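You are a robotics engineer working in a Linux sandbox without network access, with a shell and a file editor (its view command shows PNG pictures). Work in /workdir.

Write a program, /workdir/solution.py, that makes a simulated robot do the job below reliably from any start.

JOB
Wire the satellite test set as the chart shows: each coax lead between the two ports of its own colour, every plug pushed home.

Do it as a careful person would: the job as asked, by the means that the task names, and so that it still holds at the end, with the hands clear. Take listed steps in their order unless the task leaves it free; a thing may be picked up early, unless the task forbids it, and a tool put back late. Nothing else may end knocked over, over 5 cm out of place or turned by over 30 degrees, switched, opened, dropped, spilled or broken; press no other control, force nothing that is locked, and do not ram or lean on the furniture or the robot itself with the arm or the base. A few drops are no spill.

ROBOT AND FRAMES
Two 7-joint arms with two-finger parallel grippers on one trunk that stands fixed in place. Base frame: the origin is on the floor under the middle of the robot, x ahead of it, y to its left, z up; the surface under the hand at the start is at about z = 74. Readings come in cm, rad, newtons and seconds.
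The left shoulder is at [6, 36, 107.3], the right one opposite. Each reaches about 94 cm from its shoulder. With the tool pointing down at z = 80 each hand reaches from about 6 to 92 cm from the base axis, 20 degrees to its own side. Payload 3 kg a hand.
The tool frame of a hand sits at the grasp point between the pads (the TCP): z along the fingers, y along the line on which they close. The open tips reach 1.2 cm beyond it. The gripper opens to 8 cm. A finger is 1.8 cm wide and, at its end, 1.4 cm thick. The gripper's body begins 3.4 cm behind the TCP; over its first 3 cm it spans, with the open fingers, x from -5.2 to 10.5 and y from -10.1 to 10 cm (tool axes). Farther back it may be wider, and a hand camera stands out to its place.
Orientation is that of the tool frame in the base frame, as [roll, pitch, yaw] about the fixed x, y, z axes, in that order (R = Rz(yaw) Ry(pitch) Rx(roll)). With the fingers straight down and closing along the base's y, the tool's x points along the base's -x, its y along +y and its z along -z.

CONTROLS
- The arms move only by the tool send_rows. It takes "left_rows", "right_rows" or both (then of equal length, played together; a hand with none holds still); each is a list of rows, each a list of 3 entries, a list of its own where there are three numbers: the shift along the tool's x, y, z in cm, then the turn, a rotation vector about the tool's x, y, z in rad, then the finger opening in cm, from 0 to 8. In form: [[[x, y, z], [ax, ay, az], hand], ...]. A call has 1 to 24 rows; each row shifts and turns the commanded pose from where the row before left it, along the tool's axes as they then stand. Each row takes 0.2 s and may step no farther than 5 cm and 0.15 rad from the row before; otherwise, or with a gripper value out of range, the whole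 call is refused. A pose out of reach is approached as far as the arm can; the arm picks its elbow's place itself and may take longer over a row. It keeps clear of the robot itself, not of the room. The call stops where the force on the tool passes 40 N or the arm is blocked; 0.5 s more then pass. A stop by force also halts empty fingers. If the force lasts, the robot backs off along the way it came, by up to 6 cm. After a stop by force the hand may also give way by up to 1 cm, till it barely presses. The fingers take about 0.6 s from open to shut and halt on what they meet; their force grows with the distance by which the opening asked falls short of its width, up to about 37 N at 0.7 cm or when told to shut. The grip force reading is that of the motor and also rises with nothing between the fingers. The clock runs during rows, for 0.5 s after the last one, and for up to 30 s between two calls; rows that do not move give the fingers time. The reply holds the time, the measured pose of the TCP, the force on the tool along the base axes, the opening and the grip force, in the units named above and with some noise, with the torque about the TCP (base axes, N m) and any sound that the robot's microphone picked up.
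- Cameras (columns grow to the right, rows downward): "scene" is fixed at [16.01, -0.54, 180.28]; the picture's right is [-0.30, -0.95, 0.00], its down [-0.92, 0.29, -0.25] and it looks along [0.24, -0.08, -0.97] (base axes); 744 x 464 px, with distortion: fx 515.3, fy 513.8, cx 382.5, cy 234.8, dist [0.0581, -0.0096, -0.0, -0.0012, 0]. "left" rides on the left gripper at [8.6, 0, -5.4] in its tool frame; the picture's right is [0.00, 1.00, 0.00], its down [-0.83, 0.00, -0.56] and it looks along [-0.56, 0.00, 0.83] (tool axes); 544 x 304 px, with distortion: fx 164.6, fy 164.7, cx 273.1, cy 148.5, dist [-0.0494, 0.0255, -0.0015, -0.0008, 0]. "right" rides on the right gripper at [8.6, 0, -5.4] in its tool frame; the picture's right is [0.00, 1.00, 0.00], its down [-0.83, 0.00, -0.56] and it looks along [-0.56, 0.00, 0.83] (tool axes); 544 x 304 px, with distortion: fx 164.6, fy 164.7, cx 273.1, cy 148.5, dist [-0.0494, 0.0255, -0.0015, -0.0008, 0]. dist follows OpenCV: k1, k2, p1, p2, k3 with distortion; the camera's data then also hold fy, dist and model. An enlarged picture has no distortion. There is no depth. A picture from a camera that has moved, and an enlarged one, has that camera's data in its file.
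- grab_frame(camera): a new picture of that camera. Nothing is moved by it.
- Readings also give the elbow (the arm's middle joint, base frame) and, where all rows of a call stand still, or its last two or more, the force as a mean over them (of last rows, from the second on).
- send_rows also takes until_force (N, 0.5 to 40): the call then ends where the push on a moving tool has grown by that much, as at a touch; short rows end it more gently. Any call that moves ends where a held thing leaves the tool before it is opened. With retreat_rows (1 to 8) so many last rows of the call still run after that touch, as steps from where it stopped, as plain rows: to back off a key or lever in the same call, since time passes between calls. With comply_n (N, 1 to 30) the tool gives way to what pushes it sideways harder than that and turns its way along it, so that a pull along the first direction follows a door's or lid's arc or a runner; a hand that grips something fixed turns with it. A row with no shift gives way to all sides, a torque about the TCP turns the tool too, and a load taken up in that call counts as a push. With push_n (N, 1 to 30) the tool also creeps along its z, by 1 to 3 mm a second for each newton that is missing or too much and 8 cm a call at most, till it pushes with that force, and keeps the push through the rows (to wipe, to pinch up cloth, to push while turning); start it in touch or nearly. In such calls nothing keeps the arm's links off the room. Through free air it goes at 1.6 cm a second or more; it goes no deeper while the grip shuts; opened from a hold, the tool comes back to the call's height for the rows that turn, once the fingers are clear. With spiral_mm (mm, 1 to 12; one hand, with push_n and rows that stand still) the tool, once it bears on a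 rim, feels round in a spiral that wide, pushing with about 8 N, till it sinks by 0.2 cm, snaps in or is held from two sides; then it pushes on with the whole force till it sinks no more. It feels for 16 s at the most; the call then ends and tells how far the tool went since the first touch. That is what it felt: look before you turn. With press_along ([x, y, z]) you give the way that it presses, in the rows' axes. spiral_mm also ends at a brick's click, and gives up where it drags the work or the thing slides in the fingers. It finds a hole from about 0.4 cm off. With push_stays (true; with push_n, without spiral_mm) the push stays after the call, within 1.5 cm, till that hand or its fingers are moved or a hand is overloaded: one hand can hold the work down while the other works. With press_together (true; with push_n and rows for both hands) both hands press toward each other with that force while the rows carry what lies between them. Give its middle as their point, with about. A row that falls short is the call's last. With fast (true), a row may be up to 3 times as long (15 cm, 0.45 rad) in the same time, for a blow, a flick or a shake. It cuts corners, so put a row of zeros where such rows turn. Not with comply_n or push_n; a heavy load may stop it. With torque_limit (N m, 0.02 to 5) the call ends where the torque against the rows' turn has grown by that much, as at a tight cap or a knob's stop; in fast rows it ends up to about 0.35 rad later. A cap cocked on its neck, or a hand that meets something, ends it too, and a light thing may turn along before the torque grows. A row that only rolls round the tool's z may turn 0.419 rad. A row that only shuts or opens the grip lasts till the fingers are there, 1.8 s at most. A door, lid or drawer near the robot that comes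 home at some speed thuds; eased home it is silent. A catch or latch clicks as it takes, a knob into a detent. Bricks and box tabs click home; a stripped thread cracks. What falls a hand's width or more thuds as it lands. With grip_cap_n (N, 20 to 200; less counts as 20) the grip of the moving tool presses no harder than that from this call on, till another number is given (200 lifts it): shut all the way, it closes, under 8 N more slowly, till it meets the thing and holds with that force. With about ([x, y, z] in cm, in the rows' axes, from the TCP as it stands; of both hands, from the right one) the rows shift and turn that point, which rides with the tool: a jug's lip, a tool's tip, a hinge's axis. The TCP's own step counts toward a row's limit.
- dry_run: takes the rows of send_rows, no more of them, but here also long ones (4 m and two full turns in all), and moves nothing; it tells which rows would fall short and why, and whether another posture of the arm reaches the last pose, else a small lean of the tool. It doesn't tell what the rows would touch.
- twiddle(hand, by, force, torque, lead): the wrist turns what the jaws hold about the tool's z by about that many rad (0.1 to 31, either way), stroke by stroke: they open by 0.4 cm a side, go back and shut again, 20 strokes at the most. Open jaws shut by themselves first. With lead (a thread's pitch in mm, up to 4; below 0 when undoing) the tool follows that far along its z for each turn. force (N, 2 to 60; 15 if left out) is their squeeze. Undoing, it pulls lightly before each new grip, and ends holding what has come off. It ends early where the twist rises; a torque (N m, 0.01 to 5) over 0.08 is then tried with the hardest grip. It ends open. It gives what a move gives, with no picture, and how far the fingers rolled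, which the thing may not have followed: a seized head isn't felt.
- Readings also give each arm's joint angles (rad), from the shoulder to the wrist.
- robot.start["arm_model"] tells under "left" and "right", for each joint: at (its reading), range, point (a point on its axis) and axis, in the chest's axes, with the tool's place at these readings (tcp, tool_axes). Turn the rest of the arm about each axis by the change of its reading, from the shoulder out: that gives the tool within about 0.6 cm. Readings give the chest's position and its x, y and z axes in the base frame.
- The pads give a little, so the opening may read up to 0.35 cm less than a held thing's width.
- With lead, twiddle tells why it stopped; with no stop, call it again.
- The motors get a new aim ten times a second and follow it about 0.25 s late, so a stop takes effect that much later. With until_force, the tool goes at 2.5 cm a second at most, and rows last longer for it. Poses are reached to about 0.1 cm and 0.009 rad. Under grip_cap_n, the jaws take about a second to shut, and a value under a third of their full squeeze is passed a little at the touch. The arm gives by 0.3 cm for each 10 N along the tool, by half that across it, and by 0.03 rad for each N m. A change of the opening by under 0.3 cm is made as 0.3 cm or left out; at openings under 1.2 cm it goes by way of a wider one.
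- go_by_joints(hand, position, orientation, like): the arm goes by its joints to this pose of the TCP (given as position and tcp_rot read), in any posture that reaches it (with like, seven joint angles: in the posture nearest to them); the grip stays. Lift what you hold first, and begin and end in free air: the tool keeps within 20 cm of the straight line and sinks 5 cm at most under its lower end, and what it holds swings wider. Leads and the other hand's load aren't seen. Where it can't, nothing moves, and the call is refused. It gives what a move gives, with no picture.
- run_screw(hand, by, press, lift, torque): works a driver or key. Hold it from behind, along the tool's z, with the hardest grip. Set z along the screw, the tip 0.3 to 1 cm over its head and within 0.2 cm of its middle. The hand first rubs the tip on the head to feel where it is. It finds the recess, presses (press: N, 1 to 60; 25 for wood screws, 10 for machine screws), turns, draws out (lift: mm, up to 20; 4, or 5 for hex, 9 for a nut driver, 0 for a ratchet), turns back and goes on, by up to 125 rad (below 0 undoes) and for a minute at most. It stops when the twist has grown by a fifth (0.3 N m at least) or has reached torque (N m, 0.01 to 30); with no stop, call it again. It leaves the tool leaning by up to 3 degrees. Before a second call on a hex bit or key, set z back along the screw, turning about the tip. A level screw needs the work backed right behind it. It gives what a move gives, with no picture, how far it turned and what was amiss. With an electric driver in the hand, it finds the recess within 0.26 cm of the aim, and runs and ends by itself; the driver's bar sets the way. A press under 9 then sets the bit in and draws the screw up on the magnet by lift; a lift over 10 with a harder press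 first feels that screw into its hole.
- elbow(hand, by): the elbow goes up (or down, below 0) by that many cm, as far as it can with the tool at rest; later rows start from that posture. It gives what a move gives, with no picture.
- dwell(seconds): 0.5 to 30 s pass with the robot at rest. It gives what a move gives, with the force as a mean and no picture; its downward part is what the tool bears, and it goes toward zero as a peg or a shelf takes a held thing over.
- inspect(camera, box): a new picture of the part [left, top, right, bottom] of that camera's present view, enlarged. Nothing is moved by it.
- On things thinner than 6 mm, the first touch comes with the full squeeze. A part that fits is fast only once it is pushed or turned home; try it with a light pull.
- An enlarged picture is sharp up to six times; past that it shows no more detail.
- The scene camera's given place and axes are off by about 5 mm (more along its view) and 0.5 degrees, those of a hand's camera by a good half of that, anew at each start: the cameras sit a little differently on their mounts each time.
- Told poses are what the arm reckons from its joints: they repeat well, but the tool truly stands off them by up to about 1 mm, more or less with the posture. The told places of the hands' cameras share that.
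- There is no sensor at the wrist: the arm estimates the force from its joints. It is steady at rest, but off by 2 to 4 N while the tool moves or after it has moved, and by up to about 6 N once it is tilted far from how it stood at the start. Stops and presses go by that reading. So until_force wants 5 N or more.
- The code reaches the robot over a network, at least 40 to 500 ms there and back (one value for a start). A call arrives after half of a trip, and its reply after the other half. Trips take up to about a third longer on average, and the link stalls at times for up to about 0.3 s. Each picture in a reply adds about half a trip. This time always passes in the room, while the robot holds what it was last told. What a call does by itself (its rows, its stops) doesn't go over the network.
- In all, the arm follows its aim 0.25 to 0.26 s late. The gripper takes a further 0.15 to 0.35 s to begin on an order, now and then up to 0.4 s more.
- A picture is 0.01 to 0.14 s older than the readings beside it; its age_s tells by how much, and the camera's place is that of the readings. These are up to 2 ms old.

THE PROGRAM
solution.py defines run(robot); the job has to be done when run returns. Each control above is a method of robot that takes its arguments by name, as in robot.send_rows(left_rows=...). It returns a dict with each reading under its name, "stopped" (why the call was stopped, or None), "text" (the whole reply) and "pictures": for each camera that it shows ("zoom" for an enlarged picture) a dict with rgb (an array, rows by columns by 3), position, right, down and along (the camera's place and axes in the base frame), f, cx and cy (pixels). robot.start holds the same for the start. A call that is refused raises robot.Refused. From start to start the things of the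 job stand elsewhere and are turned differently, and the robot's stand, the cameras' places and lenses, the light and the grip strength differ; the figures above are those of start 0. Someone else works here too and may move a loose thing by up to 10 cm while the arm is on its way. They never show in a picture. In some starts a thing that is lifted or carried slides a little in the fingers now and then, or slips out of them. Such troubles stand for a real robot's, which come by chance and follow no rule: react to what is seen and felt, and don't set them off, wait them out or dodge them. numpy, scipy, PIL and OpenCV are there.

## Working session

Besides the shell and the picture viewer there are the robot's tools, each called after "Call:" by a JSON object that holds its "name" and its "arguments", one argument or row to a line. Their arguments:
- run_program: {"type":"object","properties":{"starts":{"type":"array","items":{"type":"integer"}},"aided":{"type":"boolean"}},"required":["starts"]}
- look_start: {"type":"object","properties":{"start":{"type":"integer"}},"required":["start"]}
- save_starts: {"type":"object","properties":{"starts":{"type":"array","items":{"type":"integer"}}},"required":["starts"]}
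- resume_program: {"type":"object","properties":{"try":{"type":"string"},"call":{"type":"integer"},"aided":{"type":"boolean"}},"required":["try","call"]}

Start 0 reads:
t: 0.0
left_position: [65.43, 19.46, 107.29]
left_tcp_rot: [3.142, 0.0, -3.141]
left_wrist_force: [0.0, 0.0, 0.0]
left_ft_torque: [0.0, 0.0, 0.0]
left_gripper_width: 7.99
left_finger_force: 0.2
left_joint angles: [0.19, 0.208, 0.087, 1.794, -0.019, 1.14, 0.284]
left_elbow: [20.18, 32.5, 136.5]
right_position: [56.08, -28.26, 106.91]
right_tcp_rot: [-3.141, 0.0, 3.142]
right_wrist_force: [0.0, 0.0, 0.0]
right_ft_torque: [0.0, 0.0, 0.0]
right_gripper_width: 7.99
right_finger_force: 0.1
right_joint angles: [0.099, -0.117, 0.054, 2.211, 0.007, 1.049, 0.148]
right_elbow: [10.41, -35.11, 139.6]
chest position: [-0.02, -0.01, 107.31]
chest axes: [[1.0, 0.0, 0.0], [0.0, 1.0, 0.0], [0.0, 0.0, 1.0]]
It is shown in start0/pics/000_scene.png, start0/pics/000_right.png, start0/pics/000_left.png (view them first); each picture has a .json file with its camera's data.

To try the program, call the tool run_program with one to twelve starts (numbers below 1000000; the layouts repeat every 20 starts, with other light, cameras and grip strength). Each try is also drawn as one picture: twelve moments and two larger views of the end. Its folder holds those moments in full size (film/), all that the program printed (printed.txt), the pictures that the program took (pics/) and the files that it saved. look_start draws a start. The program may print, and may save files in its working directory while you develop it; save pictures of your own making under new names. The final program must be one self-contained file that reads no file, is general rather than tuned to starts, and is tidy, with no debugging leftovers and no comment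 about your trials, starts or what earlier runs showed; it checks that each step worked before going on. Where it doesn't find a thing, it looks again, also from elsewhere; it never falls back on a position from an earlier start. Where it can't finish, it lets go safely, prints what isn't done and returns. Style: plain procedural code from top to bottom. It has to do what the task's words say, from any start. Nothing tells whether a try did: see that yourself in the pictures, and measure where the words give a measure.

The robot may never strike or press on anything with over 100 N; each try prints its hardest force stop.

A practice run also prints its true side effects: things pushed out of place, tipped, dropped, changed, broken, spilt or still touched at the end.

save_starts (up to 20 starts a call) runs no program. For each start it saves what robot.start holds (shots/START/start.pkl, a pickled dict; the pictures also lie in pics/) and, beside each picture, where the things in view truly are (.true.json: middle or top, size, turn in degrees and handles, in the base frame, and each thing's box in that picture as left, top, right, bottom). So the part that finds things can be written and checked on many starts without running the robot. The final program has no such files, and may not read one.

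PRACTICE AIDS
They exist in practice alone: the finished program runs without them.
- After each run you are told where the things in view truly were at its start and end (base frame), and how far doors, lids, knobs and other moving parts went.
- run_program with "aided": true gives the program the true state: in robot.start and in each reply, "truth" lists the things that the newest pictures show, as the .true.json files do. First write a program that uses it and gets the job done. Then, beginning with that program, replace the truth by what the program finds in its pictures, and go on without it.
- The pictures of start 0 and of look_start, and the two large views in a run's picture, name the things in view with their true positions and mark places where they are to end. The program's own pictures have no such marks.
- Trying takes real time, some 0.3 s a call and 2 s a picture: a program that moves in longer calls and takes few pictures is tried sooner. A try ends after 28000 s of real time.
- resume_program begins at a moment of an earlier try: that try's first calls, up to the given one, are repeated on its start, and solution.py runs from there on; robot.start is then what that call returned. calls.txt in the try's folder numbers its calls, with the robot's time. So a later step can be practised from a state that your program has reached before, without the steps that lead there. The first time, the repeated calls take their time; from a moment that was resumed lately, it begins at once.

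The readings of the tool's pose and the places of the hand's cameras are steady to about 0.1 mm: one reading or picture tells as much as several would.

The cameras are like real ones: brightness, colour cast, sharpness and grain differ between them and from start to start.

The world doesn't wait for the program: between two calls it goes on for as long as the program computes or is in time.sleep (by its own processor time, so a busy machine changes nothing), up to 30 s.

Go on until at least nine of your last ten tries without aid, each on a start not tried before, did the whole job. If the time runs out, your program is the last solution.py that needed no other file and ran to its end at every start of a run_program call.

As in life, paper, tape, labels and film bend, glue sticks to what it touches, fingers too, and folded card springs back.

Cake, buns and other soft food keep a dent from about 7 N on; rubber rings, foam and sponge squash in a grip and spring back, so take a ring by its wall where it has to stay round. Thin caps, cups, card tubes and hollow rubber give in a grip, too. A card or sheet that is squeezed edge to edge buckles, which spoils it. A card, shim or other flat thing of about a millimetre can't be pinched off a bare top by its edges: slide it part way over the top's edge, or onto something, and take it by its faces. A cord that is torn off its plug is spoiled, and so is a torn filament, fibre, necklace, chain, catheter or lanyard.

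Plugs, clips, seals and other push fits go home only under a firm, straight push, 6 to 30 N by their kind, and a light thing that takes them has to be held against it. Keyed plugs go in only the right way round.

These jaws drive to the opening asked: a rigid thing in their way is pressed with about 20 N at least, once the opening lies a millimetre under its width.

```bash
cd /workdir; ls -laR . | head -50; cat start0/pics/*.json; nproc; free -g; python3 -V; pip list 2>/dev/null
```

```text
.:
total 16
drwxr-xr-x  4 agent agent 4096 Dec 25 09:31 .
drwxr-xr-x 22 root  root  4096 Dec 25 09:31 ..
drwxr-xr-x  2 agent agent 4096 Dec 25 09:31 pics
drwxr-xr-x  3 agent agent 4096 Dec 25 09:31 start0

./pics:
total 8
drwxr-xr-x 2 agent agent 4096 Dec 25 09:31 .
drwxr-xr-x 4 agent agent 4096 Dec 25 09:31 ..

./start0:
total 12
drwxr-xr-x 3 agent agent 4096 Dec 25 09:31 .
drwxr-xr-x 4 agent agent 4096 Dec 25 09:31 ..
drwxr-xr-x 2 agent agent 4096 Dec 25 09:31 pics

./start0/pics:
total 1080
drwxr-xr-x 2 agent agent   4096 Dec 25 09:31 .
drwxr-xr-x 3 agent agent   4096 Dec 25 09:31 ..
-rw-r--r-- 1 agent agent    270 Jan  1  1970 000_left.json
-rw-r--r-- 1 agent agent 241672 Jan  1  1970 000_left.png
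-rw-r--r-- 1 agent agent    274 Jan  1  1970 000_right.json
-rw-r--r-- 1 agent agent 273694 Jan  1  1970 000_right.png
-rw-r--r-- 1 agent agent    273 Jan  1  1970 000_scene.json
-rw-r--r-- 1 agent agent 562308 Jan  1  1970 000_scene.png
{"position": [56.74, 19.42, 112.66], "right": [-0.0003, 1.0, 0.0003], "down": [0.8264, 0.0001, 0.563], "along": [0.563, 0.0003, -0.8264], "f": 164.6, "cx": 273.1, "cy": 148.5, "fy": 164.7, "dist": [-0.0494, 0.0255, -0.0015, -0.0008, 0], "model": "radial", "age_s": 0.02}{"position": [47.43, -28.2, 112.34], "right": [-0.0002, 1.0, -0.0003], "down": [0.8264, 0.0003, 0.5631], "along": [0.5631, -0.0001, -0.8264], "f": 164.6, "cx": 273.1, "cy": 148.5, "fy": 164.7, "dist": [-0.0494, 0.0255, -0.0015, -0.0008, 0], "model": "radial", "age_s": 0.02}{"position": [16.01, -0.54, 180.28], "right": [-0.3045, -0.9525, 0.0], "down": [-0.9225, 0.2949, -0.249], "along": [0.2372, -0.0758, -0.9685], "f": 515.3, "cx": 382.5, "cy": 234.8, "fy": 513.8, "dist": [0.0581, -0.0096, -0.0, -0.0012, 0], "model": "radial", "age_s": 0.025}2
               total        used        free      shared  buff/cache   available
Mem:               3           0           3           0           0           3
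Swap:              0           0           0
Python 3.13.15
```

View /workdir/start0/pics/000_scene.png

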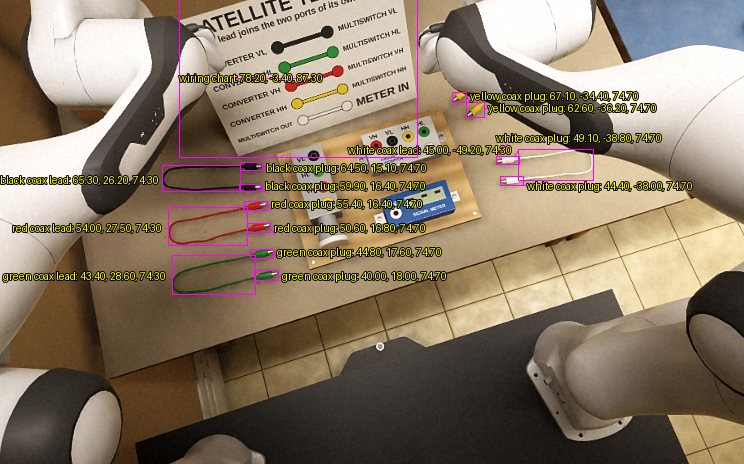

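View /workdir/start0/pics/000_right.png

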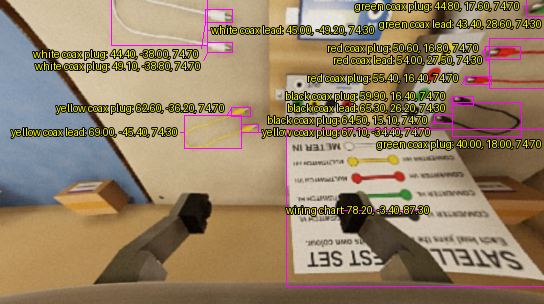

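View /workdir/start0/pics/000_left.png

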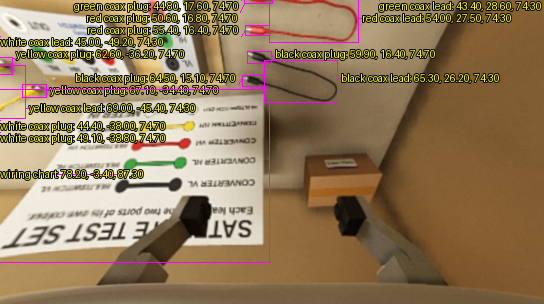

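Call:
{"name": "save_starts", "arguments": {
  "starts": [0,1,2,3,4,5,6,7,8,9,10,11,12,13,14,15,16,17,18,19]
}}

```text
shots/0: start.pkl, pics/000_scene.true.json, pics/000_right.true.json, pics/000_left.true.json
shots/1: start.pkl, pics/000_scene.true.json, pics/000_right.true.json, pics/000_left.true.json
shots/2: start.pkl, pics/000_scene.true.json, pics/000_right.true.json, pics/000_left.true.json
shots/3: start.pkl, pics/000_scene.true.json, pics/000_right.true.json, pics/000_left.true.json
shots/4: start.pkl, pics/000_scene.true.json, pics/000_right.true.json, pics/000_left.true.json
shots/5: start.pkl, pics/000_scene.true.json, pics/000_right.true.json, pics/000_left.true.json
shots/6: start.pkl, pics/000_scene.true.json, pics/000_right.true.json, pics/000_left.true.json
shots/7: start.pkl, pics/000_scene.true.json, pics/000_right.true.json, pics/000_left.true.json
shots/8: start.pkl, pics/000_scene.true.json, pics/000_right.true.json, pics/000_left.true.json
shots/9: start.pkl, pics/000_scene.true.json, pics/000_right.true.json, pics/000_left.true.json
shots/10: start.pkl, pics/000_scene.true.json, pics/000_right.true.json, pics/000_left.true.json
shots/11: start.pkl, pics/000_scene.true.json, pics/000_right.true.json, pics/000_left.true.json
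shots/12: start.pkl, pics/000_scene.true.json, pics/000_right.true.json, pics/000_left.true.json
shots/13: start.pkl, pics/000_scene.true.json, pics/000_right.true.json, pics/000_left.true.json
shots/14: start.pkl, pics/000_scene.true.json, pics/000_right.true.json, pics/000_left.true.json
shots/15: start.pkl, pics/000_scene.true.json, pics/000_right.true.json, pics/000_left.true.json
shots/16: start.pkl, pics/000_scene.true.json, pics/000_right.true.json, pics/000_left.true.json
shots/17: start.pkl, pics/000_scene.true.json, pics/000_right.true.json, pics/000_left.true.json
shots/18: start.pkl, pics/000_scene.true.json, pics/000_right.true.json, pics/000_left.true.json
shots/19: start.pkl, pics/000_scene.true.json, pics/000_right.true.json, pics/000_left.true.json
```

```bash
cd /workdir; ls -R shots/0; cat shots/0/pics/000_scene.true.json; echo; python3 -c "
import pickle,pprint
d=pickle.load(open('shots/0/start.pkl','rb'))
for k,v in d.items():
    if k=='pictures':
        for c,p in v.items():
            print(c,{a:(b.shape if a=='rgb' else b) for a,b in p.items()})
    else:
        print(k); pprint.pprint(v,width=200)
"; python3 -c "
import numpy,scipy,cv2,PIL; print(numpy.__version__,scipy.__version__,cv2.__version__,PIL.__version__)"; python3 -c "import matplotlib" ; python3 -c "import torch"; python3 -c "import sklearn"; which gcc g++
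```

```text
shots/0:
pics
start.pkl

shots/0/pics:
000_left.json
000_left.png
000_left.true.json
000_right.json
000_right.png
000_right.true.json
000_scene.json
000_scene.png
000_scene.true.json
{"time_s": 0.0, "things": [{"name": "black coax lead", "centre": [65.3, 26.2, 74.3], "corners": [[60.5, 18.5, 74.7], [65.1, 17.1, 74.7], [68.9, 32.6, 74.2], [66.3, 33.9, 74.2]], "top_z": 74.7, "box": [162, 165, 240, 191]}, {"name": "black coax plug", "centre": [59.9, 16.4, 74.7], "size": [1.5, 1.5, 4.7], "yaw": -17.0, "tilt": 90, "foot_top_z": [73.7, 75.7], "box": [239, 184, 261, 191]}, {"name": "black coax plug", "centre": [64.5, 15.1, 74.7], "size": [1.5, 1.5, 4.7], "yaw": -17.0, "tilt": 90, "foot_top_z": [73.7, 75.7], "box": [240, 162, 262, 170]}, {"name": "green coax lead", "centre": [43.4, 28.6, 74.3], "corners": [[40.2, 20.1, 74.7], [45.0, 19.7, 74.7], [45.6, 35.7, 74.2], [42.3, 36.0, 74.2]], "top_z": 74.7, "box": [172, 255, 255, 294]}, {"name": "green coax plug", "centre": [40.0, 18.0, 74.7], "size": [1.5, 1.5, 4.7], "yaw": -5.0, "tilt": 90, "foot_top_z": [73.7, 75.7], "box": [254, 270, 278, 280]}, {"name": "green coax plug", "centre": [44.8, 17.6, 74.7], "size": [1.5, 1.5, 4.7], "yaw": -5.0, "tilt": 90, "foot_top_z": [73.7, 75.7], "box": [250, 249, 273, 258]}, {"name": "red coax lead", "centre": [54.0, 27.5, 74.3], "corners": [[50.8, 19.0, 74.7], [55.6, 18.5, 74.7], [56.6, 34.3, 74.2], [53.1, 34.7, 74.2]], "top_z": 74.7, "box": [168, 207, 247, 245]}, {"name": "red coax plug", "centre": [50.6, 16.8, 74.7], "size": [1.5, 1.5, 4.7], "yaw": -5.0, "tilt": 90, "foot_top_z": [73.7, 75.7], "box": [247, 223, 270, 232]}, {"name": "red coax plug", "centre": [55.4, 16.4, 74.7], "size": [1.5, 1.5, 4.7], "yaw": -5.0, "tilt": 90, "foot_top_z": [73.7, 75.7], "box": [244, 201, 267, 210]},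 {"name": "yellow coax lead", "centre": [69.0, -45.4, 74.3], "corners": [[63.5, -38.2, 74.7], [69.9, -52.2, 74.2], [73.2, -51.5, 74.2], [67.9, -36.4, 74.7]], "top_z": 74.7}, {"name": "yellow coax plug", "centre": [62.6, -36.2, 74.7], "size": [1.5, 1.5, 4.7], "yaw": 22.0, "tilt": 90, "foot_top_z": [73.7, 75.7], "box": [466, 102, 484, 117]}, {"name": "yellow coax plug", "centre": [67.1, -34.4, 74.7], "size": [1.5, 1.5, 4.7], "yaw": 22.0, "tilt": 90, "foot_top_z": [73.7, 75.7], "box": [452, 92, 466, 102]}, {"name": "white coax lead", "centre": [45.0, -49.2, 74.3], "corners": [[41.7, -55.3, 74.2], [45.8, -56.2, 74.2], [48.8, -40.9, 74.7], [44.0, -40.2, 74.7]], "top_z": 74.7, "box": [518, 149, 593, 180]}, {"name": "white coax plug", "centre": [44.4, -38.0, 74.7], "size": [1.5, 1.5, 4.7], "yaw": -9.0, "tilt": 90, "foot_top_z": [73.7, 75.7], "box": [500, 176, 523, 185]}, {"name": "white coax plug", "centre": [49.1, -38.8, 74.7], "size": [1.5, 1.5, 4.7], "yaw": -9.0, "tilt": 90, "foot_top_z": [73.7, 75.7], "box": [496, 156, 519, 164]}, {"name": "wiring chart", "centre": [78.2, -3.4, 87.3], "size": [42.0, 19.3, 26.5], "yaw": -87.0, "tilt": 0, "foot_top_z": [74.0, 100.5], "box": [179, -3, 417, 157]}]}
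stopped
None
text
('t: 0.0\n'
 'left_position: [65.43, 19.46, 107.29]\n'
 'left_tcp_rot: [3.142, 0.0, -3.141]\n'
 'left_wrist_force: [0.0, 0.0, 0.0]\n'
 'left_ft_torque: [0.0, 0.0, 0.0]\n'
 'left_gripper_width: 7.99\n'
 'left_finger_force: 0.2\n'
 'left_joint angles: [0.19, 0.208, 0.087, 1.794, -0.019, 1.14, 0.284]\n'
 'left_elbow: [20.18, 32.5, 136.5]\n'
 'right_position: [56.08, -28.26, 106.91]\n'
 'right_tcp_rot: [-3.141, 0.0, 3.142]\n'
 'right_wrist_force: [0.0, 0.0, 0.0]\n'
 'right_ft_torque: [0.0, 0.0, 0.0]\n'
 'right_gripper_width: 7.99\n'
 'right_finger_force: 0.1\n'
 'right_joint angles: [0.099, -0.117, 0.054, 2.211, 0.007, 1.049, 0.148]\n'
 'right_elbow: [10.41, -35.11, 139.6]\n'
 'chest position: [-0.02, -0.01, 107.31]\n'
 'chest axes: [[1.0, 0.0, 0.0], [0.0, 1.0, 0.0], [0.0, 0.0, 1.0]]')
t
0.0
left_position
[65.43, 19.46, 107.29]
left_tcp_rot
[3.142, 0.0, -3.141]
left_wrist_force
[0.0, 0.0, 0.0]
left_ft_torque
[0.0, 0.0, 0.0]
left_gripper_width
7.99
left_finger_force
0.2
left_joint angles
[0.19, 0.208, 0.087, 1.794, -0.019, 1.14, 0.284]
left_elbow
[20.18, 32.5, 136.5]
right_position
[56.08, -28.26, 106.91]
right_tcp_rot
[-3.141, 0.0, 3.142]
right_wrist_force
[0.0, 0.0, 0.0]
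right_ft_torque
[0.0, 0.0, 0.0]
right_gripper_width
7.99
right_finger_force
0.1
right_joint angles
[0.099, -0.117, 0.054, 2.211, 0.007, 1.049, 0.148]
right_elbow
[10.41, -35.11, 139.6]
chest position
[-0.02, -0.01, 107.31]
chest axes
[[1.0, 0.0, 0.0], [0.0, 1.0, 0.0], [0.0, 0.0, 1.0]]
scene {'position': array([ 16.01,  -0.54, 180.28]), 'right': array([-0.3045, -0.9525,  0.    ]), 'down': array([-0.9225,  0.2949, -0.249 ]), 'along': array([ 0.2372, -0.0758, -0.9685]), 'f': 515.3, 'cx': 382.5, 'cy': 234.8, 'fy': 513.8, 'dist': array([ 0.0581, -0.0096, -0.    , -0.0012,  0.    ]), 'model': 'radial', 'age_s': 0.025, 'rgb': (464, 744, 3)}
right {'position': array([ 47.43, -28.2 , 112.34]), 'right': array([-2.e-04,  1.e+00, -3.e-04]), 'down': array([8.264e-01, 3.000e-04, 5.631e-01]), 'along': array([ 5.631e-01, -1.000e-04, -8.264e-01]), 'f': 164.6, 'cx': 273.1, 'cy': 148.5, 'fy': 164.7, 'dist': array([-0.0494,  0.0255, -0.0015, -0.0008,  0.    ]), 'model': 'radial', 'age_s': 0.02, 'rgb': (304, 544, 3)}
left {'position': array([ 56.74,  19.42, 112.66]), 'right': array([-3.e-04,  1.e+00,  3.e-04]), 'down': array([8.264e-01, 1.000e-04, 5.630e-01]), 'along': array([ 5.630e-01,  3.000e-04, -8.264e-01]), 'f': 164.6, 'cx': 273.1, 'cy': 148.5, 'fy': 164.7, 'dist': array([-0.0494,  0.0255, -0.0015, -0.0008,  0.    ]), 'model': 'radial', 'age_s': 0.02, 'rgb': (304, 544, 3)}
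arm_model
{'left': {'at': [0.19042, 0.20752, 0.08796, 1.79455, -0.0199, 1.1404, 0.28501],
          'axis': [[0.0, 0.0, -1.0], [0.1893, 0.9819, 0.0], [-0.2024, 0.039, -0.9785], [0.2729, 0.9619, -0.0181], [-0.8722, 0.2553, 0.4173], [0.2809, 0.9597, 0.0], [0.0001, -0.0001, 1.0]],
          'point': [[6.0, 36.0, 0.0], [6.0, 36.0, 0.0], [12.4, 34.77, 30.92], [20.15, 32.53, 29.23], [57.0, 21.92, 20.7], [57.0, 21.92, 20.7], [65.44, 19.45, 10.0]],
          'range': [[-2.86234, 2.86234], [-1.72788, 1.72788], [-2.86234, 2.86234], [0.10472, 3.03687], [-2.86234, 2.86234], [-0.57596, 3.12414], [-3.64774, 2.07694]],
          'slides': [False, False, False, False, False, False, False],
          'tcp': [65.44, 19.45, 0.0],
          'tool_axes': [[-1.0, -0.0003, 0.0001], [-0.0003, 1.0, 0.0001], [-0.0001, 0.0001, -1.0]]},
 'right': {'at': [0.09861, -0.11764, 0.05358, 2.21116, 0.00663, 1.04824, 0.14835],
           'axis': [[0.0, 0.0, 1.0], [-0.0985, 0.9951, 0.0], [-0.1168, -0.0116, 0.9931], [-0.1512, 0.9885, -0.0063], [0.8569, 0.1279, -0.4993], [-0.148, 0.989, -0.0005], [-0.0003, -0.0006, -1.0]],
           'point': [[6.0, -36.0, 0.0], [6.0, -36.0, 0.0], [2.31, -36.37, 31.38], [10.41, -35.12, 32.35], [47.38, -29.54, 20.32], [47.38, -29.54, 20.32], [56.08, -28.24, 9.62]],
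           'range': [[-2.86234, 2.86234], [-1.72788, 1.72788], [-2.86234, 2.86234], [0.10472, 3.03687], [-2.86234, 2.86234], [-0.57596, 3.12414], [-3.64774, 2.07694]],
           'slides': [False, False, False, False, False, False, False],
           'tcp': [56.07, -28.25, -0.38],
           'tool_axes': [[-1.0, -0.0001, 0.0003], [-0.0001, 1.0, -0.0006], [-0.0003, -0.0006, -1.0]]}}
2.3.5 1.16.1 4.12.0 12.3.0Traceback (most recent call last):
  File "<string>", line 1, in <module>
    import matplotlib
ModuleNotFoundError: No module named 'matplotlib'
Traceback (most recent call last):
  File "<string>", line 1, in <module>
    import torch
ModuleNotFoundError: No module named 'torch'
Traceback (most recent call last):
  File "<string>", line 1, in <module>
    import sklearn
ModuleNotFoundError: No module named 'sklearn'
which: no gcc in (/usr/local/sbin:/usr/local/bin:/usr/sbin:/usr/bin:/sbin:/bin)
which: no g++ in (/usr/local/sbin:/usr/local/bin:/usr/sbin:/usr/bin:/sbin:/bin)
```

```bash
cd /workdir; mkdir -p v; python3 -c "
from PIL import Image
for g in range(5):
    M=Image.new('RGB',(744*2,464*2))
    for i in range(4):
        M.paste(Image.open(f'shots/{g*4+i}/pics/000_scene.png'),((i%2)*744,(i//2)*464))
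    M.save(f'v/m{g}.png')
"
```

```text
(no output)
```

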